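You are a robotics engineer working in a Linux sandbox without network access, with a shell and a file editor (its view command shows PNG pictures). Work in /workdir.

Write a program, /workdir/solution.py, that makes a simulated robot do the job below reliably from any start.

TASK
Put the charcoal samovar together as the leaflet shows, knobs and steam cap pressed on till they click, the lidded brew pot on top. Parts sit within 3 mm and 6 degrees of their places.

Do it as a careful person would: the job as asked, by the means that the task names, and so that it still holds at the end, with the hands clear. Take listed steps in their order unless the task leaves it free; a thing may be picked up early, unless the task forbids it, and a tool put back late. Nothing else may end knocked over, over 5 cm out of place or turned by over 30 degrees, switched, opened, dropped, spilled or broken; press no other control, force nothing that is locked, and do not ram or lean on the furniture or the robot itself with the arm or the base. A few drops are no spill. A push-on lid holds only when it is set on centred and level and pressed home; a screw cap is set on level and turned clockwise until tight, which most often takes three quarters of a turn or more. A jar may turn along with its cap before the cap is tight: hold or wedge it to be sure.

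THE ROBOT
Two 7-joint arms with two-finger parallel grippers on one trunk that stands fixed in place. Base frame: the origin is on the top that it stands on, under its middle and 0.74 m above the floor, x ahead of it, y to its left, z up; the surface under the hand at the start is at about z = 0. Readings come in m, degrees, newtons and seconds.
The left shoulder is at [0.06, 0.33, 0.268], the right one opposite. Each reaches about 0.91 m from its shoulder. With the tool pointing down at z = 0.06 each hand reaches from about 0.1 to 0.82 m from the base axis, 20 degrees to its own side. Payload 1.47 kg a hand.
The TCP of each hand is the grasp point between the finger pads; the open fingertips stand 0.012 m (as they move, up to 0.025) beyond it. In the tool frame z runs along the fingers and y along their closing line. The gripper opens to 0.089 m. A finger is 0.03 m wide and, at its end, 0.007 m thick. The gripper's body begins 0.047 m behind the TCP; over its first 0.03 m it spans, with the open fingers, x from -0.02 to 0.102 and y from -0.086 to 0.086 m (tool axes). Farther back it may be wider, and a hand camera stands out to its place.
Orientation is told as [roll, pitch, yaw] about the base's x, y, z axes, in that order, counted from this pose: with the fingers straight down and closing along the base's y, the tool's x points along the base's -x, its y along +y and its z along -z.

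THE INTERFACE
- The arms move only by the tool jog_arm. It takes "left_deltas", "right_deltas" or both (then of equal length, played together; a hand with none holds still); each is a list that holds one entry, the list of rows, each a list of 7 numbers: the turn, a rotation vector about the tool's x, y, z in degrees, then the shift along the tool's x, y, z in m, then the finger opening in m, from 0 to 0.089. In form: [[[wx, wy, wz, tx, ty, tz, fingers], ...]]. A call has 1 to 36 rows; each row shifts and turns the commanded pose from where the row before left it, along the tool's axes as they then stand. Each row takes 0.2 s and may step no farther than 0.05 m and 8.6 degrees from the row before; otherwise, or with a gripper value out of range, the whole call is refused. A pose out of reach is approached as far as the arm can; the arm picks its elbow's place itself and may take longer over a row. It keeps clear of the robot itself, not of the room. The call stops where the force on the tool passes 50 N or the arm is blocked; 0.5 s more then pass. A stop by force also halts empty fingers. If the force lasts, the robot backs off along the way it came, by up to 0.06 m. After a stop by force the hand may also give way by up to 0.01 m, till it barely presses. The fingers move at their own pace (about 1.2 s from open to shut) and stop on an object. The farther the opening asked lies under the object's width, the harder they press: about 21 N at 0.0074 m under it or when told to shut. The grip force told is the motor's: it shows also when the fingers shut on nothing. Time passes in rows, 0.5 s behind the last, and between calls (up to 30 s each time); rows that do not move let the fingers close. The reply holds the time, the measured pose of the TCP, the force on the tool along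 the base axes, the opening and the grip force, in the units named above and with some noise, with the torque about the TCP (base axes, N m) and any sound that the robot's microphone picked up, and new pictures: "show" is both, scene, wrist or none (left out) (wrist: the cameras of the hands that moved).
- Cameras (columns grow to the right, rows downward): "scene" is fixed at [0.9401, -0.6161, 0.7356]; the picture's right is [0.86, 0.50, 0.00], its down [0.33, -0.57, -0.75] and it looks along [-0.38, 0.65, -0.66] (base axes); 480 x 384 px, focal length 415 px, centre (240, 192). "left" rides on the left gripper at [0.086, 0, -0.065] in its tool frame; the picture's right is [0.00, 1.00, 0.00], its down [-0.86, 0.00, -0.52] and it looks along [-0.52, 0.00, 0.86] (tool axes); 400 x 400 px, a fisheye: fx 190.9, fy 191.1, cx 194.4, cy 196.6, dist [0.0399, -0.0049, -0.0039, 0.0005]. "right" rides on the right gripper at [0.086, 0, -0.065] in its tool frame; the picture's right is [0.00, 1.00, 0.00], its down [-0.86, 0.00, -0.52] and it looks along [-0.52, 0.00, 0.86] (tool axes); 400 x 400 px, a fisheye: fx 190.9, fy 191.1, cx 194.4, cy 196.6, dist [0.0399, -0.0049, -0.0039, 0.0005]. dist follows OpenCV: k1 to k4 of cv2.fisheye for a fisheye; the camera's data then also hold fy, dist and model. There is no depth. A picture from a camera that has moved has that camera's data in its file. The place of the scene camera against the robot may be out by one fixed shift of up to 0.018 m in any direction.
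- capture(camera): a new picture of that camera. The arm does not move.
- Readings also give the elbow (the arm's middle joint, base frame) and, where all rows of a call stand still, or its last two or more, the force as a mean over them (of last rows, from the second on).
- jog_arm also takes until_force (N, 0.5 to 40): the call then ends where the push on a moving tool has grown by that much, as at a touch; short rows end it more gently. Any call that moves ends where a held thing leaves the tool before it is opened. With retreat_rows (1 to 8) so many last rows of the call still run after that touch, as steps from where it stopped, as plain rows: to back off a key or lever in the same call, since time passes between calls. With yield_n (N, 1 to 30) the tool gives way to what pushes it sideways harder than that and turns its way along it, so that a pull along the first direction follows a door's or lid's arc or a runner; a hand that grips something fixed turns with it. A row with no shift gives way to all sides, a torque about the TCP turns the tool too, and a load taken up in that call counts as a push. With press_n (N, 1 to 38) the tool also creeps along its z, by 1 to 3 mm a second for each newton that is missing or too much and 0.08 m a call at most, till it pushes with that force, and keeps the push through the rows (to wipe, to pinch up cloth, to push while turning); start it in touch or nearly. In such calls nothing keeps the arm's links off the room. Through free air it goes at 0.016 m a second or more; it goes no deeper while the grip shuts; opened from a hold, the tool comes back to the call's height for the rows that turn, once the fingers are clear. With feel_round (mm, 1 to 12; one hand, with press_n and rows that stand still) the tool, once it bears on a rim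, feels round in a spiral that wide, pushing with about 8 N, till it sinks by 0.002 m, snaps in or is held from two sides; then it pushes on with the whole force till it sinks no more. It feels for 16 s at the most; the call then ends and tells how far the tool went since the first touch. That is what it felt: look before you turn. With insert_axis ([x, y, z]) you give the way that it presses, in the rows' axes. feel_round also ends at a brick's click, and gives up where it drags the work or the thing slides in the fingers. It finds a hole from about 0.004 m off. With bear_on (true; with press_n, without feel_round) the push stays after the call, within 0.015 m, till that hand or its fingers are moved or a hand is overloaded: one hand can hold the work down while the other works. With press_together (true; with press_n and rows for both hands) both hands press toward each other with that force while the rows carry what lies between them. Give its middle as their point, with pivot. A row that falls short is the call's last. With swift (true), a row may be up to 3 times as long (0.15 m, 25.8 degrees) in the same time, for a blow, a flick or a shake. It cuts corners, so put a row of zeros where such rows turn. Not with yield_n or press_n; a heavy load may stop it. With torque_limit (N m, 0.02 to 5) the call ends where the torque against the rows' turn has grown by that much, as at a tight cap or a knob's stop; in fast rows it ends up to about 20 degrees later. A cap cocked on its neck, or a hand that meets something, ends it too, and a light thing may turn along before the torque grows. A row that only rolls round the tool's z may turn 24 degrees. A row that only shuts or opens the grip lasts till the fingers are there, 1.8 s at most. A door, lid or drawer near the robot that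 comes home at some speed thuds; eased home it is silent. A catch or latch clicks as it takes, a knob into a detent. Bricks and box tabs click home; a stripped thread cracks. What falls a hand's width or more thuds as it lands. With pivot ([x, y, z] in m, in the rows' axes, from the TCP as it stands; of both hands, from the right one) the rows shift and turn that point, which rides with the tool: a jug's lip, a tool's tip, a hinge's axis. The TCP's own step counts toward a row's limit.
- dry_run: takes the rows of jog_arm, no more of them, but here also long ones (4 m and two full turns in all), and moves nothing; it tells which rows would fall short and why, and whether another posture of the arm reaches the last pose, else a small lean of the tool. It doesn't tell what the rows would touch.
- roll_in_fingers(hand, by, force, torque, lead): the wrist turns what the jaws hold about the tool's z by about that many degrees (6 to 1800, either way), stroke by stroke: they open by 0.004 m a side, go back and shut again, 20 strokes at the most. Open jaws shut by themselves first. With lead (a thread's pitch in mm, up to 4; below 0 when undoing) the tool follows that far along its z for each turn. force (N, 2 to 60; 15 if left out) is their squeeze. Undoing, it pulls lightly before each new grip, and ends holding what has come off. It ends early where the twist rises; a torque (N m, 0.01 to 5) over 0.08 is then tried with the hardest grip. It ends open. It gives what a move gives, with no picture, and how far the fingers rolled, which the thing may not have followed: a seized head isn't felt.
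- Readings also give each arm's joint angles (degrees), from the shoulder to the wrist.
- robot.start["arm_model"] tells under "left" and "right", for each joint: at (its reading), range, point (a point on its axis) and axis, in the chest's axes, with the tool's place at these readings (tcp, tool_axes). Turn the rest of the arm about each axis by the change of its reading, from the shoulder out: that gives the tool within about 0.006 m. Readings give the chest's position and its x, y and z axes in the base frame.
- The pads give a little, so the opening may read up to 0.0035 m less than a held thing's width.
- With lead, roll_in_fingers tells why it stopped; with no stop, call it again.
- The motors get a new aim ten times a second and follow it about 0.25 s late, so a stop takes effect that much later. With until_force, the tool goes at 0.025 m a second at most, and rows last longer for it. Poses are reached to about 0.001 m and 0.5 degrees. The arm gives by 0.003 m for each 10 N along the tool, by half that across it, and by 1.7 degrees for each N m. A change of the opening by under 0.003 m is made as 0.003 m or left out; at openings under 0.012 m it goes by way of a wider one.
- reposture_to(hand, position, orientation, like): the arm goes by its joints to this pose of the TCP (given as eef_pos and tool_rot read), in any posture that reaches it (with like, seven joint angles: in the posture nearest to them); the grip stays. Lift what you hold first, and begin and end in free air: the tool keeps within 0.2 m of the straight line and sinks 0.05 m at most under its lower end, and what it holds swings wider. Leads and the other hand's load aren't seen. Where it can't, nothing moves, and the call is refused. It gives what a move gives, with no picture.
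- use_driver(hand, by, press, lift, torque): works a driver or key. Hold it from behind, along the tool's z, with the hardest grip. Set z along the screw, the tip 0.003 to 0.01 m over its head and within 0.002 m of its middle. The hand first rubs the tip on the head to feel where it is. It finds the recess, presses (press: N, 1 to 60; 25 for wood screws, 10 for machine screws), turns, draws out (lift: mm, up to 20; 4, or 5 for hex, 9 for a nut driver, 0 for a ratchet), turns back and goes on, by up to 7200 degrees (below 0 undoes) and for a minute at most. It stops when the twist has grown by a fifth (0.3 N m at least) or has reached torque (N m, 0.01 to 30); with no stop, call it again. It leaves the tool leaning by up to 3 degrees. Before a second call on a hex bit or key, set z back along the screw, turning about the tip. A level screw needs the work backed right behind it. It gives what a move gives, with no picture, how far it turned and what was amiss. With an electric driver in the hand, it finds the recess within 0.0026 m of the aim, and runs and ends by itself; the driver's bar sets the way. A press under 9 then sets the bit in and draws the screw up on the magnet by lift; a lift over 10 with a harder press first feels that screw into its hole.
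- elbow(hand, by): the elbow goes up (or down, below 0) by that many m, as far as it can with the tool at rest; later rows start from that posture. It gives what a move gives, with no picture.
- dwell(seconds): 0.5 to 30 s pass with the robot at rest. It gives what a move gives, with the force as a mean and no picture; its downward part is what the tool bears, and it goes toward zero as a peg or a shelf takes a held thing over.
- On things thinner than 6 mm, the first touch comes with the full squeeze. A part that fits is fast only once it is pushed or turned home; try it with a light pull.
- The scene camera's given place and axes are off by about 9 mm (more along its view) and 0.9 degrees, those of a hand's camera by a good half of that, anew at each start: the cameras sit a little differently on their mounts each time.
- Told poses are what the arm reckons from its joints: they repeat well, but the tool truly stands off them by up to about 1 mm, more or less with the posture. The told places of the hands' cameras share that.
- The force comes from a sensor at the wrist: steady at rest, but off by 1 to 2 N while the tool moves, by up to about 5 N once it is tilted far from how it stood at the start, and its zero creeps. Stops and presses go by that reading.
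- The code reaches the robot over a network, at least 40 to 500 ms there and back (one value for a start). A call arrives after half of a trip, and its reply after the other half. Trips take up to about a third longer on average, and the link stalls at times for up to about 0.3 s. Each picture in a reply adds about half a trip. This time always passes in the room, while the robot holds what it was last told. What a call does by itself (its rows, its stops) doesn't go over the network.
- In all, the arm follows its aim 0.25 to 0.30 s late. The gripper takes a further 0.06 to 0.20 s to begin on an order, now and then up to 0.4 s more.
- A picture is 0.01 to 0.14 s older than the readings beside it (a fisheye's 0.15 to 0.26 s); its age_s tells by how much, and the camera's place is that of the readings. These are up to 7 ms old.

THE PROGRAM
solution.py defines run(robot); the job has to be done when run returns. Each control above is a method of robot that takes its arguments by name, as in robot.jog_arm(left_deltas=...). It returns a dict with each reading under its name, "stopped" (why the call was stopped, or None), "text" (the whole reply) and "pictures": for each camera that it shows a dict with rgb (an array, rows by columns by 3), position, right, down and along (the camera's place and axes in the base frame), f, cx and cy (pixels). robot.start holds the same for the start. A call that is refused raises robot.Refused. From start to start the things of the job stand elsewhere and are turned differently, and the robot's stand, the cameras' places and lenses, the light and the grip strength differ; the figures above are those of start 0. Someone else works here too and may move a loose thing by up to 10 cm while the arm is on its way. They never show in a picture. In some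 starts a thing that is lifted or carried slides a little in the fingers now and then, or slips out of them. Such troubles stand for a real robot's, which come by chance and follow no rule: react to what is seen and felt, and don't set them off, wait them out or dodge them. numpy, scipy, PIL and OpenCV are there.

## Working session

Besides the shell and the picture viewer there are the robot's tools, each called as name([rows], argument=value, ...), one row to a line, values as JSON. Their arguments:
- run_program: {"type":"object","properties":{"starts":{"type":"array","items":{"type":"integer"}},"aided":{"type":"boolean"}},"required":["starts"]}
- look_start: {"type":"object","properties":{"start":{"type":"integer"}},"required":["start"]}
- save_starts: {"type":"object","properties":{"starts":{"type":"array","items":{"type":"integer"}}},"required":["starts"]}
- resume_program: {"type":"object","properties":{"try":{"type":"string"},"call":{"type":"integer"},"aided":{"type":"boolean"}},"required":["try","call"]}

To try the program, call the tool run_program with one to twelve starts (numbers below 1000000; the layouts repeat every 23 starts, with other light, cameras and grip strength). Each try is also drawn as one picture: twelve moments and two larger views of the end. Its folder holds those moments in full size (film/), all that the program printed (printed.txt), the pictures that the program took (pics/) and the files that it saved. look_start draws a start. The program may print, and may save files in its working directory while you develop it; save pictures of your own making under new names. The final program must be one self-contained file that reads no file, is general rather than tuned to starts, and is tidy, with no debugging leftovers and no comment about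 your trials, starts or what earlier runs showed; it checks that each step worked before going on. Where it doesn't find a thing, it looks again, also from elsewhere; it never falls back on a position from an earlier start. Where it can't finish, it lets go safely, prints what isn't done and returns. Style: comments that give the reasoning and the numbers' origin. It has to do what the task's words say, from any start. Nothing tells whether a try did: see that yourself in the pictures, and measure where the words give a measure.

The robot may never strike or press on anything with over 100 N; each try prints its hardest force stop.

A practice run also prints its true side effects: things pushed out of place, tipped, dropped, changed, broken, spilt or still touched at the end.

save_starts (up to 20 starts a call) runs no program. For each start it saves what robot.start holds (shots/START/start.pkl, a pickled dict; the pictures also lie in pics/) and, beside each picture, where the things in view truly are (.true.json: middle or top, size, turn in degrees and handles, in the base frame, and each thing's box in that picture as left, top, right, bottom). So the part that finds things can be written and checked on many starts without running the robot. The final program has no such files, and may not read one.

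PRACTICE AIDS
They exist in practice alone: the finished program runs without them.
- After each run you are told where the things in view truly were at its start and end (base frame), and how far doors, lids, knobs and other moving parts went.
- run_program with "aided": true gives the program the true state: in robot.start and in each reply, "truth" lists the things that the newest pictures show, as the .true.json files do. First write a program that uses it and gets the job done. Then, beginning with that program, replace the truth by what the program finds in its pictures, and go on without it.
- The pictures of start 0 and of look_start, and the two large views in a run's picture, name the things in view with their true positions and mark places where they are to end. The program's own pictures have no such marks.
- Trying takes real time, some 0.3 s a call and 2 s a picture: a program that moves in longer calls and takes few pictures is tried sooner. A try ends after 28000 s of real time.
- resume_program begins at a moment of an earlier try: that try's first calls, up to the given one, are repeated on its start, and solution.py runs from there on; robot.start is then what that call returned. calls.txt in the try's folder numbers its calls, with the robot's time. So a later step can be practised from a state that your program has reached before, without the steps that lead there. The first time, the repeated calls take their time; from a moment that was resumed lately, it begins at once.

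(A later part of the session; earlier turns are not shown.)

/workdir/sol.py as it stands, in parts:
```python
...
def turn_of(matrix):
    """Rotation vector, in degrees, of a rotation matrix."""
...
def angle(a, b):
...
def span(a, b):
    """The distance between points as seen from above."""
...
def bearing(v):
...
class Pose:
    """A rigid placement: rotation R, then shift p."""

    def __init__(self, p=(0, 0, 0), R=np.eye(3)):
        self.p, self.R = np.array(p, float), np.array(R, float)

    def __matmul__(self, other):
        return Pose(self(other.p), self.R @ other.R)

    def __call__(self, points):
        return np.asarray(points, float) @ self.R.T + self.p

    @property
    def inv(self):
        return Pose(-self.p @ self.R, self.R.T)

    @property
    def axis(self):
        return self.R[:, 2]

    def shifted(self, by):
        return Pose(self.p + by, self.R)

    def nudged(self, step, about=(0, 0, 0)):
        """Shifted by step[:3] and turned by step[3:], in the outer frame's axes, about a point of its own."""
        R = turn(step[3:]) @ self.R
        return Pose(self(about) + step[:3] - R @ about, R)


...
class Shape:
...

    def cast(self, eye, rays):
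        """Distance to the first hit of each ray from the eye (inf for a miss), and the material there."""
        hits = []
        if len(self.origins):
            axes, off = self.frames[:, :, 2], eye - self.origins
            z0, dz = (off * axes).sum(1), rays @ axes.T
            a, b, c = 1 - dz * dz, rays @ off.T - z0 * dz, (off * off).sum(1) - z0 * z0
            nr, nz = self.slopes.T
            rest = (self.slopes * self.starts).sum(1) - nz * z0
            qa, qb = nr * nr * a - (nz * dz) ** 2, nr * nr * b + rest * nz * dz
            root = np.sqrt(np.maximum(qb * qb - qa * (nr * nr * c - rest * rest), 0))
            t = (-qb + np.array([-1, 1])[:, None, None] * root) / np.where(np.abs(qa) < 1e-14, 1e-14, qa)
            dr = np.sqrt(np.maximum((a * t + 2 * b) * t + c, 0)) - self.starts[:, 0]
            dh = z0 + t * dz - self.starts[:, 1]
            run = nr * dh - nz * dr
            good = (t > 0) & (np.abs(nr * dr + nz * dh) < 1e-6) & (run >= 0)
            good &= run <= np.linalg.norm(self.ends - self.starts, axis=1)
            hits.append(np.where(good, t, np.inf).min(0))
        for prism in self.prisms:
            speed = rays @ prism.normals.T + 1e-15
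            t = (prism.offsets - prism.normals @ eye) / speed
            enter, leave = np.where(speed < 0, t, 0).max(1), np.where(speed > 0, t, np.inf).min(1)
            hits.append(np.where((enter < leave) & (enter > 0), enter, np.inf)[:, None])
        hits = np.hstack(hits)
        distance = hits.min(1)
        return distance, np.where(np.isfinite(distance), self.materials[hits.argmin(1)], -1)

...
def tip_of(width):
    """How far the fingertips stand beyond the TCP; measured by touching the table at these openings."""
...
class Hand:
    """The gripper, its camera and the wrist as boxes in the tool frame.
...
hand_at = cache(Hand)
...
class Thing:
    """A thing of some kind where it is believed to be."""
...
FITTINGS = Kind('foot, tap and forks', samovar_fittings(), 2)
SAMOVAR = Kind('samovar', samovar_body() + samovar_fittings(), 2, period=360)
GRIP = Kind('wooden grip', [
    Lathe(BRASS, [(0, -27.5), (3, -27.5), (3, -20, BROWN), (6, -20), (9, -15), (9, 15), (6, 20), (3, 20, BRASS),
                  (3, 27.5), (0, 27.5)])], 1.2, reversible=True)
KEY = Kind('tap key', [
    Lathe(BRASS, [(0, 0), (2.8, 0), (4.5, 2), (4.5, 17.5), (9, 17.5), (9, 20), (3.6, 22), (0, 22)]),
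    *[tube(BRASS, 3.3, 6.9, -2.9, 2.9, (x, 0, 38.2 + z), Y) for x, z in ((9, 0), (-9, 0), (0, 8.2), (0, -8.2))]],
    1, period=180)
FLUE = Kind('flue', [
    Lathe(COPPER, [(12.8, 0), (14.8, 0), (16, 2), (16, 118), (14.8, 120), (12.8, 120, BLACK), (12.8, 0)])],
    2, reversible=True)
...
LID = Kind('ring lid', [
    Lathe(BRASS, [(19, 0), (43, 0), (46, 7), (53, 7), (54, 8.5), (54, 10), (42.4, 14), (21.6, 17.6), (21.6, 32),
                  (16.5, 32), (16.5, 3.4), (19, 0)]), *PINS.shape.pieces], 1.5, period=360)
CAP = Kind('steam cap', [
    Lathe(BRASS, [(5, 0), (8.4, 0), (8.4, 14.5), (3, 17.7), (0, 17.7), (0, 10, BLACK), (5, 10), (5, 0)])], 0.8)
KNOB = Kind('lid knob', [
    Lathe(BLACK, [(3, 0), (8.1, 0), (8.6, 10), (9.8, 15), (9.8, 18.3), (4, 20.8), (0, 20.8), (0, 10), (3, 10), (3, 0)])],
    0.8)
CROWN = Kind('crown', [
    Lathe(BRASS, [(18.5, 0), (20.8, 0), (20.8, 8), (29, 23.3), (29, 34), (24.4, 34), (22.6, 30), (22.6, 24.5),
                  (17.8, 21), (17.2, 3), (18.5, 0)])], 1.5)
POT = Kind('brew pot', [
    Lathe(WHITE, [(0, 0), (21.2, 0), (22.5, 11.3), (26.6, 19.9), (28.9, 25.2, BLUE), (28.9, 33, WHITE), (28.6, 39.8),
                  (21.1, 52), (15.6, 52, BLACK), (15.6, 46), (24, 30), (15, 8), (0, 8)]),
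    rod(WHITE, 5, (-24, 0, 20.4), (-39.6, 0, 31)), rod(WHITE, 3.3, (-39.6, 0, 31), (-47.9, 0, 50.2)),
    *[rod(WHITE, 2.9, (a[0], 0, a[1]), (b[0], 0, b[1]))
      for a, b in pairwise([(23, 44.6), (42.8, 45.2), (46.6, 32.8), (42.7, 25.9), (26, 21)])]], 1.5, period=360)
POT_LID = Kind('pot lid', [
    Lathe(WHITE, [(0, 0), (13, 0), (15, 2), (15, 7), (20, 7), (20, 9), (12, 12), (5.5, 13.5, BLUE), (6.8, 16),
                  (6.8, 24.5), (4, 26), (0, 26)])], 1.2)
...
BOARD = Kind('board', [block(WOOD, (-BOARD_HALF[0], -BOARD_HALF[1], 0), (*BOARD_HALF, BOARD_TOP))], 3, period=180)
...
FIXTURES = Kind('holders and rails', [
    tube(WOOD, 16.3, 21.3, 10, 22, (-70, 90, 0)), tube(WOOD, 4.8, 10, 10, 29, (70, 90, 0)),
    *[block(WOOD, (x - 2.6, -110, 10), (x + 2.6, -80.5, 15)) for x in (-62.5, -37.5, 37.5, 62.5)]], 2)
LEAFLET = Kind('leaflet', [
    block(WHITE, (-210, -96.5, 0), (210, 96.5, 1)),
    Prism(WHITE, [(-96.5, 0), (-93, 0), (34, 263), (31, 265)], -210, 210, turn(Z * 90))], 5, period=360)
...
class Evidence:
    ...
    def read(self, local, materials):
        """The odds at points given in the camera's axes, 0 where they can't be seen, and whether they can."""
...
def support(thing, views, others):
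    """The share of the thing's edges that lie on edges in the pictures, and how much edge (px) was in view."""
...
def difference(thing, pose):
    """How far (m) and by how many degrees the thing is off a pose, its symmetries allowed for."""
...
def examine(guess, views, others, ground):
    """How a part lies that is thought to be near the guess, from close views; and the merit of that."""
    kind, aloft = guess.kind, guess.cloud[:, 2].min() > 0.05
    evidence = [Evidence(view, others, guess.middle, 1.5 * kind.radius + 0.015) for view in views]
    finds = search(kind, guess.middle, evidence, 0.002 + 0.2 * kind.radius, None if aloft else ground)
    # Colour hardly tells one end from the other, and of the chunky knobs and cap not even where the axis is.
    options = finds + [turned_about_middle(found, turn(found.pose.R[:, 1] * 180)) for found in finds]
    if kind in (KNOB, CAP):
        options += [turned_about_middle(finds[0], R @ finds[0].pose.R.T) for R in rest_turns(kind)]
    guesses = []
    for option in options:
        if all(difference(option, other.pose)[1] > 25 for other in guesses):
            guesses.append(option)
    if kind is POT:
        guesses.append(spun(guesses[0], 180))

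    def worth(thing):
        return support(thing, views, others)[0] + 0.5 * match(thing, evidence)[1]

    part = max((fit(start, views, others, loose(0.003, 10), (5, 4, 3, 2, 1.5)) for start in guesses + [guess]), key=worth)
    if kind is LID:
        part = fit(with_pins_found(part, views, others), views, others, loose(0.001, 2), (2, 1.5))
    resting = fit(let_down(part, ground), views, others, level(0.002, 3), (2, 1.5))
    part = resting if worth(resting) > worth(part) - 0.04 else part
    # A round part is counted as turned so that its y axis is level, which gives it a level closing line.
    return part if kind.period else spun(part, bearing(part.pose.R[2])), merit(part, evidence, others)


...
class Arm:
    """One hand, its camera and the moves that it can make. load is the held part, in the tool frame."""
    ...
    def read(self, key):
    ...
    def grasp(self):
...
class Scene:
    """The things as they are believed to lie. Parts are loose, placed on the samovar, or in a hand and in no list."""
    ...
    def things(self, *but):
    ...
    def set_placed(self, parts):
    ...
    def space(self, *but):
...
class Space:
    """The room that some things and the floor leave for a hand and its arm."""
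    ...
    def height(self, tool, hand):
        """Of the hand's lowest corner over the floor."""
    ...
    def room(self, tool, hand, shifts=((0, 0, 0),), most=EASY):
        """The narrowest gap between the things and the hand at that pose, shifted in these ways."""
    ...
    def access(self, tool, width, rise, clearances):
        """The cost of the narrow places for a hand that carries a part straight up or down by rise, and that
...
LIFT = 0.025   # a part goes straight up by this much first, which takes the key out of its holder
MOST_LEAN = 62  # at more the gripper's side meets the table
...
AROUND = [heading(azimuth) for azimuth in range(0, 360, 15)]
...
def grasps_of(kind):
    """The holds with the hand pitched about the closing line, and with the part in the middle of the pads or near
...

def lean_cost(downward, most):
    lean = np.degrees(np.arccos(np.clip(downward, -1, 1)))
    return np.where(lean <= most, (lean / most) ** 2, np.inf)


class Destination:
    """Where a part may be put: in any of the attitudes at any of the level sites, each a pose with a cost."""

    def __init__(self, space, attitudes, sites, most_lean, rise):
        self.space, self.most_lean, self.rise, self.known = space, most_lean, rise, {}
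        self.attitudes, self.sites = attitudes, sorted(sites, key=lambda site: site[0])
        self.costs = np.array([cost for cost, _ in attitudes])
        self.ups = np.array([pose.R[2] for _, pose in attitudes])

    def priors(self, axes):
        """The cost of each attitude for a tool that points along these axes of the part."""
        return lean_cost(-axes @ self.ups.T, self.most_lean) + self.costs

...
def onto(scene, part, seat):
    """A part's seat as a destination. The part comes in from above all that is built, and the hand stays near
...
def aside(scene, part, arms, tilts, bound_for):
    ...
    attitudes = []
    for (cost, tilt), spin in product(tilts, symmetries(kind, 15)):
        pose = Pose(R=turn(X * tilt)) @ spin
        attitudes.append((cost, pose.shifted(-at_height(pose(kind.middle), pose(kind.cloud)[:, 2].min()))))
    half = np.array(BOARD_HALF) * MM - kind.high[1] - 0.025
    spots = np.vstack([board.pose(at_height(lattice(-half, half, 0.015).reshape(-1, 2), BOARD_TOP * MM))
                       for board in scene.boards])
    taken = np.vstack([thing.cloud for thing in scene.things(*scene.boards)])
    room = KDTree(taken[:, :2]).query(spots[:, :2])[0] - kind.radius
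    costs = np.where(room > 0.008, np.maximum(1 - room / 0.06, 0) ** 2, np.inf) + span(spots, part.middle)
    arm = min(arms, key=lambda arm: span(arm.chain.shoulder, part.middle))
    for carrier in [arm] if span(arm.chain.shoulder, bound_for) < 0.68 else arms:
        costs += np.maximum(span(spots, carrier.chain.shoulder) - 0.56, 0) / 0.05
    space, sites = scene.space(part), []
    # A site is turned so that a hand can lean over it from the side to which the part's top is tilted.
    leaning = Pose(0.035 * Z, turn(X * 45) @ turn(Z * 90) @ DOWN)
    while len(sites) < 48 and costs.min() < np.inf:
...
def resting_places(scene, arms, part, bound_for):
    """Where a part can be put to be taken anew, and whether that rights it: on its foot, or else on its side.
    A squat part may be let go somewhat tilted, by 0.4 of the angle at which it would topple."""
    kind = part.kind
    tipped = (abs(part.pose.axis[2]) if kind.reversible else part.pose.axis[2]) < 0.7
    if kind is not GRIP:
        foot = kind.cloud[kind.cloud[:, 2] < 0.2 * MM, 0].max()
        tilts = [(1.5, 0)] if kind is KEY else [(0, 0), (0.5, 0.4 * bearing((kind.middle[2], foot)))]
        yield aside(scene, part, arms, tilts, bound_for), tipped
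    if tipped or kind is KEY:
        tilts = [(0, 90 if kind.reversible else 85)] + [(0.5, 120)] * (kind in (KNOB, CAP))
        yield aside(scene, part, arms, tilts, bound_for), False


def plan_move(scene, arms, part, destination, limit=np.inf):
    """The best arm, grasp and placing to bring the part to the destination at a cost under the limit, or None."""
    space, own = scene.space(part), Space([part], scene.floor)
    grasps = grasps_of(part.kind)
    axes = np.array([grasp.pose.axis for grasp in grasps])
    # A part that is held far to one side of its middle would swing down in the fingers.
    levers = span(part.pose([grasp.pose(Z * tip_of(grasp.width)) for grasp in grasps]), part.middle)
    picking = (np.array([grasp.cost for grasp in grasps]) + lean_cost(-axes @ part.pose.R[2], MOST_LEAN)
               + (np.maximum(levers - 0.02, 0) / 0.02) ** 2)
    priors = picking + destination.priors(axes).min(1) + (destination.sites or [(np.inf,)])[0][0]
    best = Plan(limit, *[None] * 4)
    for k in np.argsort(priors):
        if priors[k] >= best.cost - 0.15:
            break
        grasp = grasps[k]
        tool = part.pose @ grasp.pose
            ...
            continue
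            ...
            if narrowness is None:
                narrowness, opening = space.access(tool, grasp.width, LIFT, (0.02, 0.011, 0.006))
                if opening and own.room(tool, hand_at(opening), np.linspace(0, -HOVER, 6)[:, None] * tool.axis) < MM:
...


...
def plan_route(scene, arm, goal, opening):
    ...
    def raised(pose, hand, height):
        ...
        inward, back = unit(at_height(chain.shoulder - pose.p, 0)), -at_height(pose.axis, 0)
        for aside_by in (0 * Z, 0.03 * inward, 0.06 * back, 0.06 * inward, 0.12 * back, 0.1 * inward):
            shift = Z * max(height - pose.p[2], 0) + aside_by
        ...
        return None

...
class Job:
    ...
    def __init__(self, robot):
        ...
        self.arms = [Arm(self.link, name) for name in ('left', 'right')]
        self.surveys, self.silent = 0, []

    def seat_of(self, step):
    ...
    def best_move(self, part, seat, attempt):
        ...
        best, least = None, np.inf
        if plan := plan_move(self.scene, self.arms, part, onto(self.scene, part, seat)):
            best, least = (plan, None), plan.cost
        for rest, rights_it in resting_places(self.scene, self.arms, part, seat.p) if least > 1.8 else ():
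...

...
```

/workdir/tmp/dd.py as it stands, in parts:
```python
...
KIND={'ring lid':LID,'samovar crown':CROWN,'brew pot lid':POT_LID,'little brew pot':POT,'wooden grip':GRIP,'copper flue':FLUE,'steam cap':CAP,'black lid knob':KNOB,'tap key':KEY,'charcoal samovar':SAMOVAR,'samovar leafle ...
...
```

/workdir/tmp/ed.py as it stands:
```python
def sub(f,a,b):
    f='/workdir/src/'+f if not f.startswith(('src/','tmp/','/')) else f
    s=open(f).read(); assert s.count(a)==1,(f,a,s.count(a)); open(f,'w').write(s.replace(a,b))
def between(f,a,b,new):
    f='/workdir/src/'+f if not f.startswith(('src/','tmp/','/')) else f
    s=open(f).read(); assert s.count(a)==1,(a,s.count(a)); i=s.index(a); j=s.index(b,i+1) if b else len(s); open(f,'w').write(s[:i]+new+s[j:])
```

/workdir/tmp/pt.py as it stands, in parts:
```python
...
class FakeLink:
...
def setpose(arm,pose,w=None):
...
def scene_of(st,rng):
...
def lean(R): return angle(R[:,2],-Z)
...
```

```bash
cd /workdir && cat > tmp/q4.py <<'E'
from pt import *
import sol
KN={k.name:k for k in list(KIND.values())+[FIXTURES]}
th,n,an,pose,w,load,goal,op=pickle.load(open(f'tmp/noroute{sys.argv[1]}.pkl','rb'))
link=FakeLink(11); arm=Arm(link,an); sc=Scene(); T=[Thing(KN[a],b) for a,b in th]; sc.samovar,sc.leaflet,sc.fixtures=T[:3]; sc.boards=T[3:5]; sc.loose=T[5:len(T)-n]; sc.set_placed(T[len(T)-n:])
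setpose(arm,pose,w); arm.load=load and Thing(KN[load[0]],load[1]); sp=sc.space(); hand=Hand(w,arm.load)
print([round(sp.room(pose.shifted(Z*h),hand,most=.03)*1e3,1) for h in np.arange(0,.2,.02)])
print([round(sp.room(goal.shifted(Z*h),hand,most=.03)*1e3,1) for h in np.arange(0,.2,.02)])
rng=np.random.default_rng(1); sc=scene_of(1,rng); arms=[Arm(link,n) for n in('left','right')]; part=[p for p in sc.loose if p.kind is FLUE][0]
for rest,r in resting_places(sc,arms,part,sc.samovar.pose.p):
    print([round(c,1) for c,_ in rest.sites][:20]); p=plan_move(sc,arms,part,rest)
    if p: print(p.cost,p.grasp.cost,p.placing.cost,lean((part.pose@p.grasp.pose).R),lean((p.placing.pose@p.grasp.pose).R),p.grasp.pose.p)
own=Space([part],sc.floor); space=sc.space(part)
for g in grasps_of(FLUE):
    t=part.pose@g.pose
    if g.cost<.4 and abs(t.R[2,1])<.05 and lean(t.R)<62 and lean(t.R)>35 and abs(g.pose(Z*tip_of(g.width))[2]-.06)<.02: print(round(lean(t.R)),round(g.cost,2),round(space.height(t,hand_at(g.width))*1e3,1),round(own.room(t,hand_at(g.width+.0015))*1e3,1))
E
./py tmp/q4.py 11 | head -60
```

```text
[np.float64(1.1), np.float64(0.0), np.float64(0.8), np.float64(17.4), np.float64(30.0), np.float64(30.0), np.float64(30.0), np.float64(30.0), np.float64(30.0), np.float64(30.0)]
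[np.float64(30.0), np.float64(30.0), np.float64(30.0), np.float64(30.0), np.float64(30.0), np.float64(30.0), np.float64(30.0), np.float64(30.0), np.float64(30.0), np.float64(30.0)]
[np.float64(1.6), np.float64(1.8), np.float64(1.9), np.float64(2.1), np.float64(2.2), np.float64(2.4), np.float64(5.2), np.float64(6.2), np.float64(6.2), np.float64(6.2), np.float64(6.2), np.float64(6.2)]
3.253544725448827 0.35000000000000003 2.289497823715576 40.000000000000014 49.999999999999986 [0.02 0.   0.05]
[np.float64(1.6), np.float64(1.8), np.float64(1.9), np.float64(2.1), np.float64(2.2), np.float64(2.4), np.float64(5.2), np.float64(6.2), np.float64(6.2), np.float64(6.2), np.float64(6.2), np.float64(6.2)]
1.628928002382856 0.0 1.6289280023828558 0.0 0.0 [0.01 0.   0.06]
60 0.0 -43.8 0.0
60 0.35 -40.3 0.8
60 0.11 -39.5 0.0
60 0.11 -48.1 0.0
50 0.0 -23.7 0.8
50 0.35 -19.2 0.8
50 0.11 -19.9 0.8
50 0.11 -27.5 0.8
40 0.0 -3.0 0.8
40 0.35 2.3 0.8
40 0.11 0.2 0.8
40 0.11 -6.2 0.8
40 0.0 -3.0 0.8
40 0.35 2.3 0.8
40 0.11 -6.2 0.8
40 0.11 0.2 0.8
50 0.0 -3.4 0.8
50 0.35 1.1 0.8
50 0.11 -7.3 0.8
50 0.11 0.4 0.8
60 0.0 -3.3 0.0
60 0.35 0.2 0.8
60 0.11 -7.6 0.0
60 0.11 1.1 0.0
60 0.0 -33.8 0.0
60 0.35 -30.3 0.8
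60 0.11 -29.5 0.0
60 0.11 -38.1 0.0
50 0.0 -13.7 0.8
50 0.35 -9.2 0.8
50 0.11 -9.9 0.8
50 0.11 -17.5 0.8
40 0.0 -3.0 0.8
40 0.35 2.3 0.8
40 0.11 0.2 0.8
40 0.11 -6.2 0.8
40 0.0 -3.0 0.8
40 0.35 2.3 0.8
40 0.11 -6.2 0.8
40 0.11 0.2 0.8
50 0.0 -3.4 0.8
50 0.35 1.1 0.8
50 0.11 -7.3 0.8
50 0.11 0.4 0.8
60 0.0 -3.3 0.0
60 0.35 0.2 0.8
60 0.11 -7.6 0.0
60 0.11 1.1 0.0
```

```bash
cd /workdir && ./py - <<'E'
from ed import *
between('60_plan.py','def lean_cost(','class Destination','''def lean_cost(downward, easy=MOST_LEAN):
    lean = np.degrees(np.arccos(np.clip(downward, -1, 1)))
    return np.where(lean <= min(1.35 * easy, MOST_LEAN), (lean / easy) ** 2, np.inf)


''')
sub('60_plan.py','''sites, most_lean, rise):
        self.space, self.most_lean, self.rise, self.known = space, most_lean, rise, {}''','''sites, easy_lean, rise):
        self.space, self.easy_lean, self.rise, self.known = space, easy_lean, rise, {}''')
sub('60_plan.py',"self.ups.T, self.most_lean)","self.ups.T, self.easy_lean)")
sub('60_plan.py',"part.pose.R[2], MOST_LEAN)\n","part.pose.R[2])\n")
sub('60_plan.py',"query(spots[:, :2])[0] - kind.radius","query(spots[:, :2])[0] - span(attitudes[-1][1](kind.cloud), 0).max()")
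sub('60_plan.py','''    tipped = (abs(part.pose.axis[2]) if kind.reversible else part.pose.axis[2]) < 0.7
''','')
sub('60_plan.py',"bound_for), tipped","bound_for), part.tipped")
sub('60_plan.py',"if tipped or kind is KEY","if part.tipped or kind is KEY")
sub('30_things.py','''    def cast(self, eye, rays):
        """Distance to the first hit of each ray (inf''','''    @property
    def tipped(self):
        return (abs(self.pose.axis[2]) if self.kind.reversible else self.pose.axis[2]) < 0.7

    def cast(self, eye, rays):
        """Distance to the first hit of each ray (inf''')
sub('70_job.py','''        if plan := plan_move(self.scene, self.arms, part, onto(self.scene, part, seat)):
''','''        ready = part.kind in (GRIP, KEY) or not part.tipped
        if plan := ready and plan_move(self.scene, self.arms, part, onto(self.scene, part, seat)):
''')
sub('60_plan.py',"0.12 * back, 0.1 * inward):","0.12 * back, 0.1 * inward, *0.06 * np.array(AROUND[::3])):")
sub('60_plan.py',"space.access(tool, grasp.width, LIFT, (0.02","space.access(tool, grasp.width, 2 * LIFT, (0.02")
sub('70_job.py',"self.surveys, self.silent = 0, []","self.surveys, self.silent = 0, []")
E
./build.sh
cat > tmp/harness.py <<'E'


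# ================================================================ development harness (not part of the final program)
import pickle as _pickle, time as _time, traceback as _tb
np.set_printoptions(precision=1, suppress=True, linewidth=200)
_KIND = {'ring lid': LID, 'samovar crown': CROWN, 'brew pot lid': POT_LID, 'little brew pot': POT, 'wooden grip': GRIP,
         'copper flue': FLUE, 'steam cap': CAP, 'black lid knob': KNOB, 'tap key': KEY, 'charcoal samovar': SAMOVAR,
         'samovar leaflet': LEAFLET, 'polishing board': BOARD, 'drying board': BOARD}


class _Spy:
    def __init__(s, robot):
        s.r, s.Refused, s.log, s.truth, s.n, s.pics = robot, robot.Refused, [], [], 0, 0
        s.start = robot.start
        s.log.append(('start', {}, s.slim(robot.start)))
        s.t = 0

    def slim(s, r):
        r = dict(r)
        if r.get('pictures'):
            r['pictures'] = {k: {**p, 'rgb': cv2.imencode('.png', p['rgb'])[1]} for k, p in r['pictures'].items()}
        return r

    def __getattr__(s, name):
        def call(**a):
            s.n += 1
            try:
                r = getattr(s.r, name)(**a)
            except s.Refused as e:
                s.log.append((name, a, str(e)))
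                raise
            s.log.append((name, a, s.slim(r)))
            s.t = r.get('t') or s.t
            if name == 'capture':
                s.truth = r.get('truth') or []
                s.pics += 1
            if r.get('heard'):
                _say('HEARD', r['heard'])
            return r
        return call


def _say(*a):
    print(f'[{_spy.n:4d} {_spy.t:5.0f}s]', *a)


def _vs(thing):
    """belief minus truth"""
    kind = thing.kind
    us = [u for u in _spy.truth if _KIND.get(u['name']) is kind]
    if not us:
        return 'truth?'
    mid = thing.pose([0, -0.0284, 0.075]) if kind is SAMOVAR else thing.middle
    u = min(us, key=lambda u: np.linalg.norm(u['centre'] - mid))
    txt = f"d{(mid - u['centre']) * 1e3}"
    if kind is GRIP:
        return txt + f" yaw{(bearing(thing.pose.axis) - u['yaw']) % 180 - 90:.1f} tilt {90 - angle(thing.pose.axis, Z):.1f}"
    tl = angle(thing.pose.axis, Z)
    if tl > 0.1 or u['tilt']:
        txt += f" tilt {tl:.1f}/{u['tilt']}"
    if kind.period:
        txt += f" yaw{(bearing(thing.pose.R[:, 0]) - u['yaw'] + kind.period / 2) % kind.period - kind.period / 2:.1f}"
    return txt


def _wrap(owner, name, after):
    get = (lambda: globals()[name]) if owner is None else (lambda: getattr(owner, name))
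    f = get()
    static = owner is not None and isinstance(owner.__dict__[name], staticmethod)

    def g(*a, **k):
        r = f(*a, **k)
        try:
            after(r, *a, **k)
        except Exception as e:
            print('harness', name, repr(e))
        return r
    if owner is None:
        globals()[name] = g
    else:
        setattr(owner, name, staticmethod(g) if static else g)


_lean = lambda R: round(angle(R[:, 2], -Z))
_last = {}
_wrap(Job, 'bears_out', lambda r, s, v, o: _last.update(b=[np.round(support(t, v, h), 2).tolist() for t, h in ((s, o), (Thing(FITTINGS, s.pose), o + [s]))]))
_wrap(Job, 'calibrate', lambda r, j, arm: _say('calibrated', arm.name, arm.camera.mount.p * 1e3, turn_of(arm.camera.mount.R), _last['b'], _vs(j.scene.samovar)))
_wrap(Job, 'take_bearings', lambda r, j: [_say('  ', t.kind.name, t.middle * 1e3, 'tilt', round(angle(t.pose.axis, Z)), 'yaw', round(bearing(t.pose.R[:, 0]))) for t in j.scene.things()])
_wrap(None, 'examine', lambda r, g, v, o, gr: _say('examine', g.kind.name, r[0].middle * 1e3, 'merit %.2f' % r[1], _vs(r[0]), 'sam', _last['b']))
_wrap(Job, 'seek', lambda r, j, *a: _say('SOUGHT', r.kind.name, r.middle * 1e3))
_wrap(Job, 'refind_samovar', lambda r, j: _say('REFOUND', j.scene.samovar.pose.p * 1e3, _last['b'], _vs(j.scene.samovar)))
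_wrap(Job, 'choose', lambda r, j, *a: _say('plan', r[0].kind.name, 'ASIDE tilt %d' % angle(r[1].placing.pose.axis, Z) if r[2] else 'seat', r[1].arm.name, 'cost %.1f' % r[1].cost, 'lean', _lean((r[0].pose @ r[1].grasp.pose).R), _lean((r[1].placing.pose @ r[1].grasp.pose).R), 'w', r[1].grasp.width * 1e3, 'open', round(r[1].opening * 1e3), round(r[1].placing.opening * 1e3), 'gcost %.2f' % r[1].grasp.cost))
_wrap(Job, 'take', lambda r, j, p, pl: _say('  taken', 'w %.1f' % (pl.arm.width * 1e3), 'grip', pl.arm.read('gripper_force'), 'hover', _vs(p)))
_wrap(None, 'find_load', lambda r, h, v, o: _say('  load', 'share %.2f' % r[1], 'moved', (r[0].middle - h.middle) @ v.tool.R * 1e3, turn_of(r[0].pose.R @ h.pose.R.T) @ v.tool.R, _vs(r[0])))
_wrap(Job, 'track_samovar', lambda r, j, v, o: _say('  track', r, _last['b'], _vs(j.scene.samovar)))
_wrap(Arm, 'move', lambda r, a, g, step=0.03, touch=None: r and _say('    touch', touch, 'short by', (a.pose.p - g.p) * 1e3, 'F', a.read('ft_force')))
_wrap(Job, 'sits', lambda r, j, p, s: difference(p, j.seat_of(s))[0] < 0.02 and _say('  sits', r, j.scene.samovar.pose.R.T @ (p.middle - j.seat_of(s)(p.kind.middle)) * 1e3, 'deg %.1f' % difference(p, j.seat_of(s))[1], _vs(p)))
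_wrap(Job, 'advance', lambda r, j, s, a: r and _say('DONE', s.kind.name, 'attempt', a, 'cpu %.0f' % _time.process_time()))
_run = run


def run(robot):
    global _spy
    _spy = _Spy(robot)
    try:
        _run(_spy)
    except Exception:
        print(_tb.format_exc())
    finally:
        _say('END pictures', _spy.pics, 'cpu %.0f' % _time.process_time())
        if not hasattr(robot, 'replay'):
            _pickle.dump(_spy.log, open('log.pkl', 'wb'))
E
cat > dev.sh <<'E'
#!/bin/bash
cd /workdir; ./build.sh; cat sol.py tmp/harness.py > solution.py
E
chmod +x dev.sh; ./dev.sh; ./py -c "import solution"; (./py tmp/pt.py 1 11 > tmp/pt_a.txt 2>&1 & ./py tmp/pt.py 16 17  > tmp/pt_b.txt 2>&1; wait); cat tmp/pt_a.txt tmp/pt_b.txt
```

```text
1 OK [ 0.6  -0.06] grip:r0.4/0/15 grip:r0.8/0/0  key:r0.5/0/0 R>flue:r1.8/40/50/t180 flue:r0.2/0/0  lid:l0.2/0/0  cap:r0.4/0/0 P10 knob:r0.3/0/0 P10 R>knob:r2.6/44/25/t15 knob:r0.1/0/0 P10 rown:l0.1/0/0  pot:l0.1/0/0  lid:l0.3/10/10
11 OK [0.5  0.04] grip:l2.6/10/5E grip:l0.7/0/15  key:l0.5/0/0 flue:r0.2/0/0  lid:l0.1/0/0  cap:r0.4/0/0 P10 knob:l0.8/10/10 P10 knob:r0.7/0/0 P10 rown:l0.2/0/0  pot:l0.0/0/0  lid:l0.0/0/0
16 OK [ 0.57 -0.08] grip:r0.7/0/15 grip:r0.6/0/15  key:r0.5/0/0 R>flue:r2.0/33/60/t180 flue:r0.2/0/0  lid:r0.1/0/0  cap:r0.4/10/10 P10 R>knob:r1.7/30/32/t120 R>knob:r1.8/23/45/t15 R>knob:r2.0/12/11/t85E R>knob:r2.0/25/45/t15 knob:r0.1/0/0 P10 knob:r0.1/0/0 P10 rown:l0.0/0/0  pot:l0.0/0/0  lid:l0.3/10/10
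17 OK [0.49 0.02] grip:r0.9/0/15 grip:r0.6/10/18  key:r0.5/0/0 R>flue:l2.0/33/60/t0 flue:l0.2/0/0  lid:l0.1/0/0  cap:l0.4/0/0 P10 knob:r0.1/0/0 P10 R>knob:r0.2/4/5/t85 R>knob:r1.9/25/45/t15 knob:r0.2/0/0 P10 rown:l0.0/0/0  pot:l0.0/0/0  lid:l0.0/0/0
```

run_program(starts=[11], aided=true)

```text
start 11: the program ran to its end; ended at 2245 s after 777 calls; force stops 0; side effects: none; picture: runs/014_start11/film.png
truly, at the start (base frame, m): charcoal samovar middle [0.525, 0.039, 0.075], turned 90.0 degrees; copper flue middle [0.511, -0.339, 0.07], turned 36.0 degrees; ring lid middle [0.448, 0.221, 0.026], turned -171.0 degrees; tap key middle [0.44, -0.193, 0.037], turned -9.0 degrees; wooden grip middle [0.388, -0.113, 0.019], turned 36.0 degrees; wooden grip middle [0.504, -0.11, 0.019], turned 76.0 degrees; samovar crown middle [0.404, 0.342, 0.027], turned 1.0 degrees; little brew pot middle [0.601, 0.279, 0.036], turned -15.0 degrees; brew pot lid middle [0.581, 0.422, 0.023], turned 129.0 degrees; black lid knob middle [0.682, -0.205, 0.011], turned 169.0 degrees; black lid knob middle [0.62, -0.09, 0.011], turned -157.0 degrees; steam cap middle [0.605, -0.311, 0.019], turned 127.0 degrees; samovar leaflet middle [0.213, -0.051, 0.133], turned 98.0 degrees; drying board middle [0.542, 0.316, 0.005], turned 88.0 degrees; polishing board middle [0.527, -0.222, 0.015], turned 92.0 degrees
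truly, at the end (base frame, m): charcoal samovar middle [0.612, 0.055, 0.075], turned 92.0 degrees; copper flue middle [0.583, 0.055, 0.126], turned -178.0 degrees; ring lid middle [0.469, 0.249, 0.026], turned 120.0 degrees; tap key middle [0.671, 0.057, 0.099], turned -89.0 degrees; wooden grip middle [0.587, -0.034, 0.126], turned 92.0 degrees; wooden grip middle [0.581, 0.142, 0.126], turned 92.0 degrees; samovar crown middle [0.404, 0.343, 0.027], turned 1.0 degrees; little brew pot middle [0.601, 0.279, 0.036], turned -15.0 degrees; brew pot lid middle [0.581, 0.422, 0.023], turned 129.0 degrees; black lid knob middle [0.508, 0.238, 0.034], turned -94.0 degrees; black lid knob middle [0.449, 0.283, 0.034], turned -142.0 degrees; steam cap middle [0.435, 0.229, 0.032], turned -115.0 degrees; gilt-rimmed glass middle [0.338, 0.635, 0.051], turned 90.0 degrees; glass holder middle [0.422, 0.608, 0.038], turned 90.0 degrees; glass board middle [0.38, 0.67, 0.005], turned 90.0 degrees; gilt-rimmed glass middle [0.338, 0.755, 0.051], turned 90.0 degrees
1707s] SOUGHT lid knob [558.8 116.1  12.3]
[ 645  1753s] examine lid knob [565.9 110.6  10.1] merit 0.12 d[  57.9 -127.4  -23.9] tilt 92.2/0 sam [[0.32, 1971.6], [0.35, 592.13]]
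[ 645  1753s] SOUGHT lid knob [468.6 250.2  21.4]
[ 665  1825s] REFOUND [582.8  54.5  -0. ] [[0.45, 3618.68], [0.45, 395.26]] d[-0.9  0.  -0. ] yaw-1.0
[ 665  1825s] examine lid knob [465.7 248.2  19.8] merit 0.24 d[ 16.7 -34.8 -14.2] tilt 89.9/0 sam [[0.45, 3618.68], [0.45, 395.26]]
[ 665  1825s] SOUGHT lid knob [529.8  72.9  10.3]
Trying again: the lid knob is not where it seemed to be.
[ 676  1866s] examine lid knob [531.2  55.6   9.6] merit 0.27 d[  23.2 -182.4  -24.4] tilt 87.6/0 sam [[0.28, 1455.72], [0.3, 418.38]]
[ 676  1866s] SOUGHT lid knob [452.4 290.4  21.1]
[ 688  1910s] examine lid knob [448.7 280.6  23. ] merit 0.29 d[ -0.3  -2.4 -11. ] tilt 27.6/0 sam [[0.28, 123.94], [0.48, 19.29]]
[ 688  1910s] SOUGHT lid knob [505.3 231.6  23.1]
[ 708  1985s] REFOUND [582.8  54.5  -0. ] [[0.44, 3616.71], [0.42, 394.95]] d[-0.9  0.1 -0. ] yaw-0.7
[ 708  1985s] examine lid knob [502.  237.3  25.2] merit 0.32 d[-6.  -0.7 -8.8] tilt 112.6/0 sam [[0.44, 3616.71], [0.42, 394.95]]
[ 708  1985s] SOUGHT lid knob [570.  108.1   9.9]
[ 719  2027s] examine lid knob [573.7 107.6   9.9] merit 0.12 d[  65.7 -130.4  -24.1] tilt 79.0/0 sam [[0.27, 1395.54], [0.36, 528.59]]
[ 719  2027s] SOUGHT lid knob [ 730.9 -355.1    9.1]
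Trying again: the lid knob is not where it seemed to be.
[ 732  2075s] examine lid knob [ 753.7 -349.9    9.3] merit 0.00 d[ 245.7 -587.9  -24.7] tilt 84.3/0 sam [[0.0, 0.0], [0.0, 0.0]]
[ 732  2075s] SOUGHT lid knob [ 686.  -555.1   10.8]
[ 744  2117s] examine lid knob [ 697.6 -570.4   10.1] merit 0.00 d[ 189.6 -808.4  -23.9] tilt 172.0/0 sam [[0.0, 0.0], [0.0, 0.0]]
[ 744  2117s] SOUGHT lid knob [ 467.8 -309.6   21. ]
[ 756  2159s] examine lid knob [ 445.8 -296.    16.2] merit 0.05 d[ -62.2 -534.   -17.8] sam [[0.39, 31.94], [0.71, 6.75]]
[ 756  2159s] SOUGHT lid knob [460.3 188.6  13.3]
[ 776  2236s] REFOUND [582.9  54.5   0. ] [[0.45, 3627.25], [0.44, 393.58]] d[-1.   0.1  0. ] yaw-0.8
[ 776  2236s] examine lid knob [463.3 190.8  10.2] merit 0.00 d[-44.7 -47.2 -23.8] tilt 83.8/0 sam [[0.45, 3627.25], [0.44, 393.58]]
[ 776  2236s] SOUGHT lid knob [450.8 287.5  25.1]
Trying again: the lid knob is not where it seemed to be.
Giving up: the lid knob could not be put in its place. Not in place: lid knob, lid knob, crown, brew pot, pot lid
[ 777  2245s] END pictures 169 cpu 155
```

```bash
cd /workdir; head -130 runs/014_start11/printed.txt | cut -c1-220
```

```text
[  23    32s] calibrated left [ 1.7 -0.6  4.9] [-0.2 -0.7  0.4] [[0.66, 4961.4], [0.53, 929.57]] d[ 0.2 -1.4  0. ] yaw-0.7
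[  46    72s] calibrated right [-1.1  0.5  6.1] [-0.4  0.3 -0.3] [[0.67, 5800.33], [0.64, 1096.62]] d[0.7 0.5 0. ] yaw0.2
[  46    72s]    samovar [583.3  58.4  81.5] tilt 0 yaw 92
[  46    72s]    leaflet [209.4 -51.4 132.5] tilt 0 yaw 99
[  46    72s]    holders and rails [ 527.7 -221.9   19.5] tilt 0 yaw 92
[  46    72s]    board [ 527.7 -221.9    5. ] tilt 0 yaw 92
[  46    72s]    board [542.1 315.9   5. ] tilt 0 yaw 87
[  46    72s]    ring lid [446.9 221.6  25. ] tilt 1 yaw 119
[  46    72s]    flue [ 511.7 -338.9   70.1] tilt 0 yaw 10
[  46    72s]    brew pot [601.5 277.9  35.8] tilt 1 yaw -17
[  46    72s]    crown [404.5 344.3  26.6] tilt 3 yaw -19
[  46    72s]    pot lid [583.3 421.7  22.5] tilt 1 yaw 6
[  46    72s]    tap key [ 441.  -193.2   36.9] tilt 0 yaw -9
[  46    72s]    wooden grip [ 388.9 -113.2   18.6] tilt 87 yaw 35
[  46    72s]    wooden grip [ 504.8 -110.5   19.6] tilt 86 yaw 73
[  46    72s]    lid knob [ 683.4 -205.3    9.6] tilt 13 yaw -1
[  46    72s]    lid knob [618.8 -90.2  11.8] tilt 98 yaw 102
[  46    72s]    steam cap [ 606.5 -310.4   19.8] tilt 6 yaw -17
[  57   125s] examine wooden grip [ 504.5 -109.8   19.2] merit 0.71 d[0.5 0.2 0.2] yaw0.2 tilt 0.7 sam [[0.32, 545.29], [0.67, 114.22]]
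[  57   125s] plan wooden grip seat left cost 0.6 lean 1 15 w 18.000000000000004 open 38 30 gcost 0.10
[  70   161s]   taken w 17.8 grip 26.0 hover d[-0.8 -0.3  0.2] yaw-0.9 tilt 0.7
[  74   171s]   load share 0.61 moved [-0.7  0.3  0.1] [-0.  -0.2  0. ] d[-0.6 -0.5  0. ] yaw0.0 tilt -0.1
[  74   171s]   track True [[0.67, 1199.82], [0.62, 248.39]] d[-1.5 -0.6  0. ] yaw-0.7
[  76   175s]   load share 0.65 moved [-0.6  0.1  0.4] [-0.  -0.1  0. ] d[-2.  -0.8 -1. ] yaw-0.4 tilt -0.3
[  76   175s]   track True [[0.59, 1119.26], [0.59, 245.77]] d[-1.9 -0.9  0. ] yaw-0.6
[  80   182s]     touch 3 short by [0.8 0.3 8.3] F [ 0.3 -0.8  0.8]
[  81   184s]     touch 8 short by [-0.5  0.3  5.2] F [-0.5 -0.3  2.3]
[  92   204s]   track True [[0.61, 1646.92], [0.55, 287.84]] d[-1.5 -0.9  0. ] yaw-0.9
[  92   204s]   sits True [-0.2  0.4 -0.2] deg 0.8 d[-0.9 -0.6 -0.6] yaw-0.5 tilt 0.5
[  92   204s] DONE wooden grip attempt 0 cpu 29
[ 105   245s] examine wooden grip [ 388.3 -112.8   19. ] merit 0.63 d[0.3 0.2 0. ] yaw-0.4 tilt 0.6 sam [[0.18, 122.99], [0.46, 17.96]]
[ 105   245s] plan wooden grip seat left cost 0.7 lean 1 15 w 18.000000000000004 open 38 30 gcost 0.10
[ 120   279s]   taken w 17.8 grip 25.7 hover d[-1.4 -0.1  0. ] yaw-1.3 tilt 0.6
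[ 123   287s]   load share 0.64 moved [0.  0.2 0.7] [-0.  -0.1  0. ] d[-1.4 -0.5 -1.1] yaw0.0 tilt -0.1
[ 123   287s]   track True [[0.68, 1282.22], [0.62, 246.57]] d[ 1.2 -0.6  0. ] yaw-0.8
[ 126   292s]   load share 0.52 moved [ 0.   0.2 -0.1] [-0.  -0.4 -0. ] d[-0.7 -0.6 -0.5] yaw-0.4 tilt -0.5
[ 126   292s]   track True [[0.63, 1166.8], [0.58, 241.36]] d[ 1.4 -1.3  0. ] yaw-0.9
[ 128   297s]     touch 3 short by [0.2 0.7 4.8] F [ 0.4 -0.3  1.1]
[ 139   316s]   track True [[0.56, 1559.15], [0.48, 275.3]] d[1.1 0.6 0. ] yaw-0.9
[ 139   316s]   sits True [-0.1 -0.8  0.4] deg 0.3 d[-0.9  1.  -0. ] yaw0.2 tilt 0.3
[ 139   316s] DONE wooden grip attempt 0 cpu 32
[ 152   354s] examine tap key [ 440.5 -193.2   36.6] merit 0.58 d[ 0.5 -0.2 -0.4] yaw0.1 sam [[0.3, 271.11], [0.6, 32.1]]
[ 152   354s] plan tap key seat left cost 0.5 lean 0 0 w 31.8 open 52 44 gcost 0.50
[ 167   389s]   taken w 31.8 grip 26.4 hover d[ 0.1 -0.2 -0.4] yaw0.1
[ 171   401s]   load share 0.49 moved [-0.7  0.2  0.2] [ 0.1 -1.3 -0. ] d[ 0.2 -0.5  1. ] tilt 1.3/0 yaw0.1
[ 171   401s]   track True [[0.52, 872.26], [0.44, 199.74]] d[0.8 1.3 0. ] yaw-1.0
[ 174   408s]   load share 0.41 moved [-0.5  0.   0. ] [0.1 0.7 0. ] d[-1.1 -0.3 -0.4] tilt 0.7/1 yaw0.1
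[ 174   408s]   track True [[0.52, 442.97], [0.48, 119.68]] d[-0.6  1.   0. ] yaw-0.8
[ 178   416s]     touch 3 short by [ 0.  -0.   4.8] F [ 0.1 -0.7  1.1]
[ 189   437s]   track True [[0.56, 1594.24], [0.48, 289.78]] d[-0.2  1.1  0. ] yaw-0.9
[ 189   437s]   sits True [ 0.3  0.6 -0.7] deg 2.5 d[-1.2 -0.5 -0.5] tilt 2.4/0 yaw-0.5
[ 189   437s] DONE tap key attempt 0 cpu 36
[ 197   454s] examine flue [ 511.8 -339.3   70. ] merit 0.71 d[ 0.8 -0.3  0. ] sam [[0.4, 47.0], [0.03, 3.43]]
[ 197   454s] plan flue seat right cost 0.3 lean 0 0 w 32.0 open 52 44 gcost 0.20
[ 210   477s]   taken w 30.7 grip 26.1 hover d[0.9 0.2 0. ]
[ 213   486s]   load share 0.66 moved [-0.4  0.5  1.1] [ 0.4  0.3 -0. ] d[-0.9 -0.4 -1.1] tilt 0.3/0
[ 213   486s]   track True [[0.71, 1288.66], [0.55, 98.01]] d[0.5 0.  0. ] yaw0.0
[ 215   492s]   load share 0.40 moved [ 0.3 -0.2 -0.5] [-0.1 -0.4 -0. ] d[ 0.2 -0.6 -0.3] tilt 0.4/0
[ 215   492s]   track True [[0.67, 1218.13], [0.6, 122.42]] d[0.8 0.4 0. ] yaw0.0
[ 219   500s]     touch 3 short by [-0.1  0.3  4.1] F [ 0.5 -0.3  0.9]
[ 229   522s]   track True [[0.66, 2030.43], [0.55, 263.71]] d[0.8 0.7 0. ] yaw-0.0
[ 229   522s]   sits True [ 0.4  0.4 -0.1] deg 0.5 d[0.  0.1 0.3] tilt 0.5/0
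[ 229   522s] DONE flue attempt 0 cpu 40
[ 249   582s] REFOUND [582.5  58.2  -0. ] [[0.55, 4107.82], [0.45, 402.51]] d[-0.1 -0.2 -0. ] yaw-0.7
[ 249   582s] examine ring lid [447.7 220.8  26. ] merit 0.65 d[-0.3 -0.2 -0. ] yaw-1.7 sam [[0.55, 4107.82], [0.45, 402.51]]
[ 249   582s] plan ring lid seat left cost 0.1 lean 0 0 w 43.2 open 63 55 gcost 0.00
[ 262   617s]   taken w 41.4 grip 25.6 hover d[ 0.1 -0.6 -0. ] yaw-1.3
[ 266   629s]   load share 0.71 moved [-0.6  0.6 -0.1] [-0.2 -0.3  0.6] d[-0.6  0.3 -0.1] tilt 0.7/1 yaw-1.3
[ 266   629s]   track True [[0.6, 906.77], [0.58, 65.37]] d[-0.6 -0.5 -0. ] yaw-0.9
[ 268   632s]   load share 0.70 moved [ 0.3 -0.2 -0.1] [ 0.2 -0.1  0.3] d[-0.9 -0.2 -0.1] tilt 0.3/0 yaw-2.2
[ 268   632s]   track True [[0.61, 836.69], [0.54, 74.37]] d[-0.2 -0.6 -0. ] yaw-0.9
[ 271   642s]     touch 3 short by [ 0.  -0.4  5.1] F [-0.4 -0.4  0.5]
[ 285   668s]   track True [[0.54, 2989.38], [0.48, 537.15]] d[ 0.   0.3 -0. ] yaw-0.8
[ 285   668s]   sits True [-0.5  0.1  0.3] deg 1.1 d[-0.4  0.1  0.3] tilt 1.1/0 yaw-1.9
[ 285   668s] DONE ring lid attempt 0 cpu 53
[ 298   713s] examine steam cap [ 606.4 -310.6   18.8] merit 0.69 d[ 1.4  0.4 -0.2] sam [[0.25, 83.57], [0.26, 53.07]]
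[ 298   713s] plan steam cap seat right cost 0.4 lean 0 0 w 16.8 open 37 29 gcost 0.10
[ 311   743s]   taken w 16.6 grip 26.5 hover d[ 1.3  1.1 -0.2]
[ 315   756s]   load share 0.70 moved [-0.7  0.2  1.7] [-0.  -9.7  0. ] d[-0.9  0.4 -2.2] tilt 9.4/1
[ 315   756s]   track True [[0.63, 1300.24], [0.6, 95.89]] d[ 0.7  0.1 -0. ] yaw0.0
[ 318   761s]   load share 0.57 moved [ 0.9  0.  -0.6] [0.  8.7 0. ] d[ 0.5 -0.3 -1.8] tilt 8.9/10
[ 318   761s]   track True [[0.64, 1209.78], [0.7, 109.9]] d[ 1.   0.3 -0. ] yaw0.0
[ 322   769s]     touch 3 short by [-0.6  0.1  4.6] F [ 0.5 -0.3  1.1]
[ 329   784s] HEARD snap
[ 329   784s]     touch 3 short by [0.9 0.3 5.6] F [ 0.6 -0.1  0.5]
[ 330   786s] DONE steam cap attempt 0 cpu 59
[ 343   833s] examine lid knob [620.8 -89.9   9.5] merit 0.69 d[ 0.8  0.1 -1.5] tilt 1.9/0 sam [[0.42, 715.99], [0.51, 119.08]]
[ 343   833s] plan lid knob seat right cost 0.8 lean 11 10 w 19.6 open 40 32 gcost 0.40
[ 357   868s]   taken w 19.6 grip 26.2 hover d[ 0.7  0.5 -1.5] tilt 1.9/0
[ 361   881s]   load share 0.77 moved [-1.2 -0.3  0.5] [0.1 0.5 0. ] d[ 0.6  1.4 -1.4] tilt 0.6/2
[ 361   881s]   track True [[0.64, 1153.03], [0.56, 97.63]] d[ 0.8  0.8 -0. ] yaw-0.0
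[ 363   885s]   load share 0.67 moved [-0.4 -0.1  0.1] [ 0.   0.5 -0. ] d[ 0.6  1.8 -1.7] tilt 0.7/1
[ 363   885s]   track True [[0.59, 821.06], [0.38, 50.27]] d[ 1.2  0.9 -0. ] yaw-0.1
[ 367   893s]     touch 3 short by [-0.2  0.2  4. ] F [0.5 0.9 0.8]
[ 377   912s]     touch 3 short by [0.6 0.4 5.3] F [ 0.8 -0.3  1. ]
[ 378   916s]     touch 15 short by [ 0.5  1.9 24.8] F [ 0.7 -0.3  2.4]
[ 379   922s] HEARD snap
Trying again: the right arm fell short.
Trying again: the right arm fell short.
[ 389   944s] examine lid knob [580.6  96.8 165.8] merit 0.46 d[ 0.6  0.8 -1.2] tilt 8.4/0 sam [[0.31, 3663.42], [0.37, 371.44]]
[ 389   944s]   sits False [-1.5  1.9 -1.6] deg 8.4 d[ 0.6  0.8 -1.2] tilt 8.4/0
[ 389   944s] plan lid knob seat left cost 0.2 lean 8 0 w 19.6 open 40 32 gcost 0.11
[ 403   973s]   taken w 19.2 grip 26.1 hover d[-0.4  0.3 -1.2] tilt 8.4/0
[ 406   976s]   load share 0.27 moved [-0.4  0.  -0.5] [-0.  -0.1  0. ] d[-0.5 -4.7  1.1] tilt 0.1/23
[ 406   976s]   track False [[0.2, 1154.36], [0.29, 82.89]] d[ 1.2  0.9 -0. ] yaw-0.1
Trying again: the lid knob slipped out of the fingers.
[ 426  1036s] REFOUND [582.2  58.1  -0. ] [[0.38, 3597.22], [0.44, 395.57]] d[-0.4 -0.2 -0. ] yaw-0.6
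[ 426  1036s] examine lid knob [562.2 186.1  15.5] merit 0.06 d[ -12.8   46.1 -127.5] tilt 91.8/64 sam [[0.38, 3597.22], [0.44, 395.57]]
[ 426  1036s] SOUGHT lid knob [ 725.5 -109.7   12.3]
[ 437  1090s] examine lid knob [ 742.6 -122.6    7.4] merit 0.00 d[60.6 82.4 -3.6] tilt 87.5/0 sam [[0.29, 70.96], [0.33, 12.72]]
[ 437  1090s] SOUGHT lid knob [613.1   2.8  11.5]
[ 449  1134s] examine lid knob [596.8   7.    9.2] merit 0.13 d[  21.8 -133.  -133.8] tilt 83.5/64 sam [[0.35, 2134.52], [0.5, 368.35]]
[ 449  1134s] SOUGHT lid knob [ 436.4 -287.7   20.2]
[ 462  1182s] examine lid knob [ 443.1 -296.    23.1] merit 0.13 d[-238.9  -91.    12.1] tilt 145.7/0 sam [[0.24, 61.87], [0.75, 9.42]]
[ 462  1182s] SOUGHT lid knob [ 508.8 -514.    12.3]
Trying again: the lid knob is not where it seemed to be.
[ 474  1225s] examine lid knob [ 682.9 -205.     9.4] merit 0.70 d[ 0.9 -0.  -1.6] tilt 2.9/0 sam [[0.39, 109.25], [0.46, 56.96]]
[ 474  1225s] plan lid knob seat right cost 0.8 lean 7 10 w 19.6 open 40 32 gcost 0.40
[ 488  1260s]   taken w 19.2 grip 25.1 hover d[ 1.1  0.2 -1.6] tilt 2.9/0
[ 491  1273s]     touch 7 short by [ 2.2 -0.3 11.6] F [ 0.5 -0.5  1.7]
Trying again: the right hand met something on its way.
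[ 495  1285s]   load share 0.61 moved [-1.9 -0.1 -0.7] [ 0.  -1.6  0. ] d[ 1.1  0.  -1.9] tilt 1.5/7
[ 499  1294s]     touch 3 short by [ 0.4 -0.5  7.2] F [ 0.6 -0.5  2.2]
[ 514  1351s] examine lid knob [ 529.5 -142.3   18.9] merit 0.77 d[ 0.5 -0.3 -2.1] tilt 0.1/0 sam [[0.33, 438.04], [0.42, 89.78]]
[ 514  1351s] plan lid knob seat left cost 0.1 lean 0 0 w 19.6 open 40 32 gcost 0.00
[ 527  1390s]   taken w 19.6 grip 26.2 hover d[-0.1 -0.9 -2.1] tilt 0.1/0
[ 531  1402s]   load share 0.36 moved [-0.3  0.1 -0.9] [-0.   0.3  0. ] d[-0.3 -0.1 -1. ] tilt 0.4/6
[ 531  1402s]   track False [[0.15, 817.43], [0.12, 112.56]] d[-0.4 -7.2 -4. ] tilt 0.0/5 yaw-0.6
[ 532  1407s] HEARD thud, thud
[ 538  1418s] REFOUND [584.1  54.2   0. ] [[0.48, 3896.76], [0.51, 440.99]] d[0.4 0.3 0. ] yaw0.1
```

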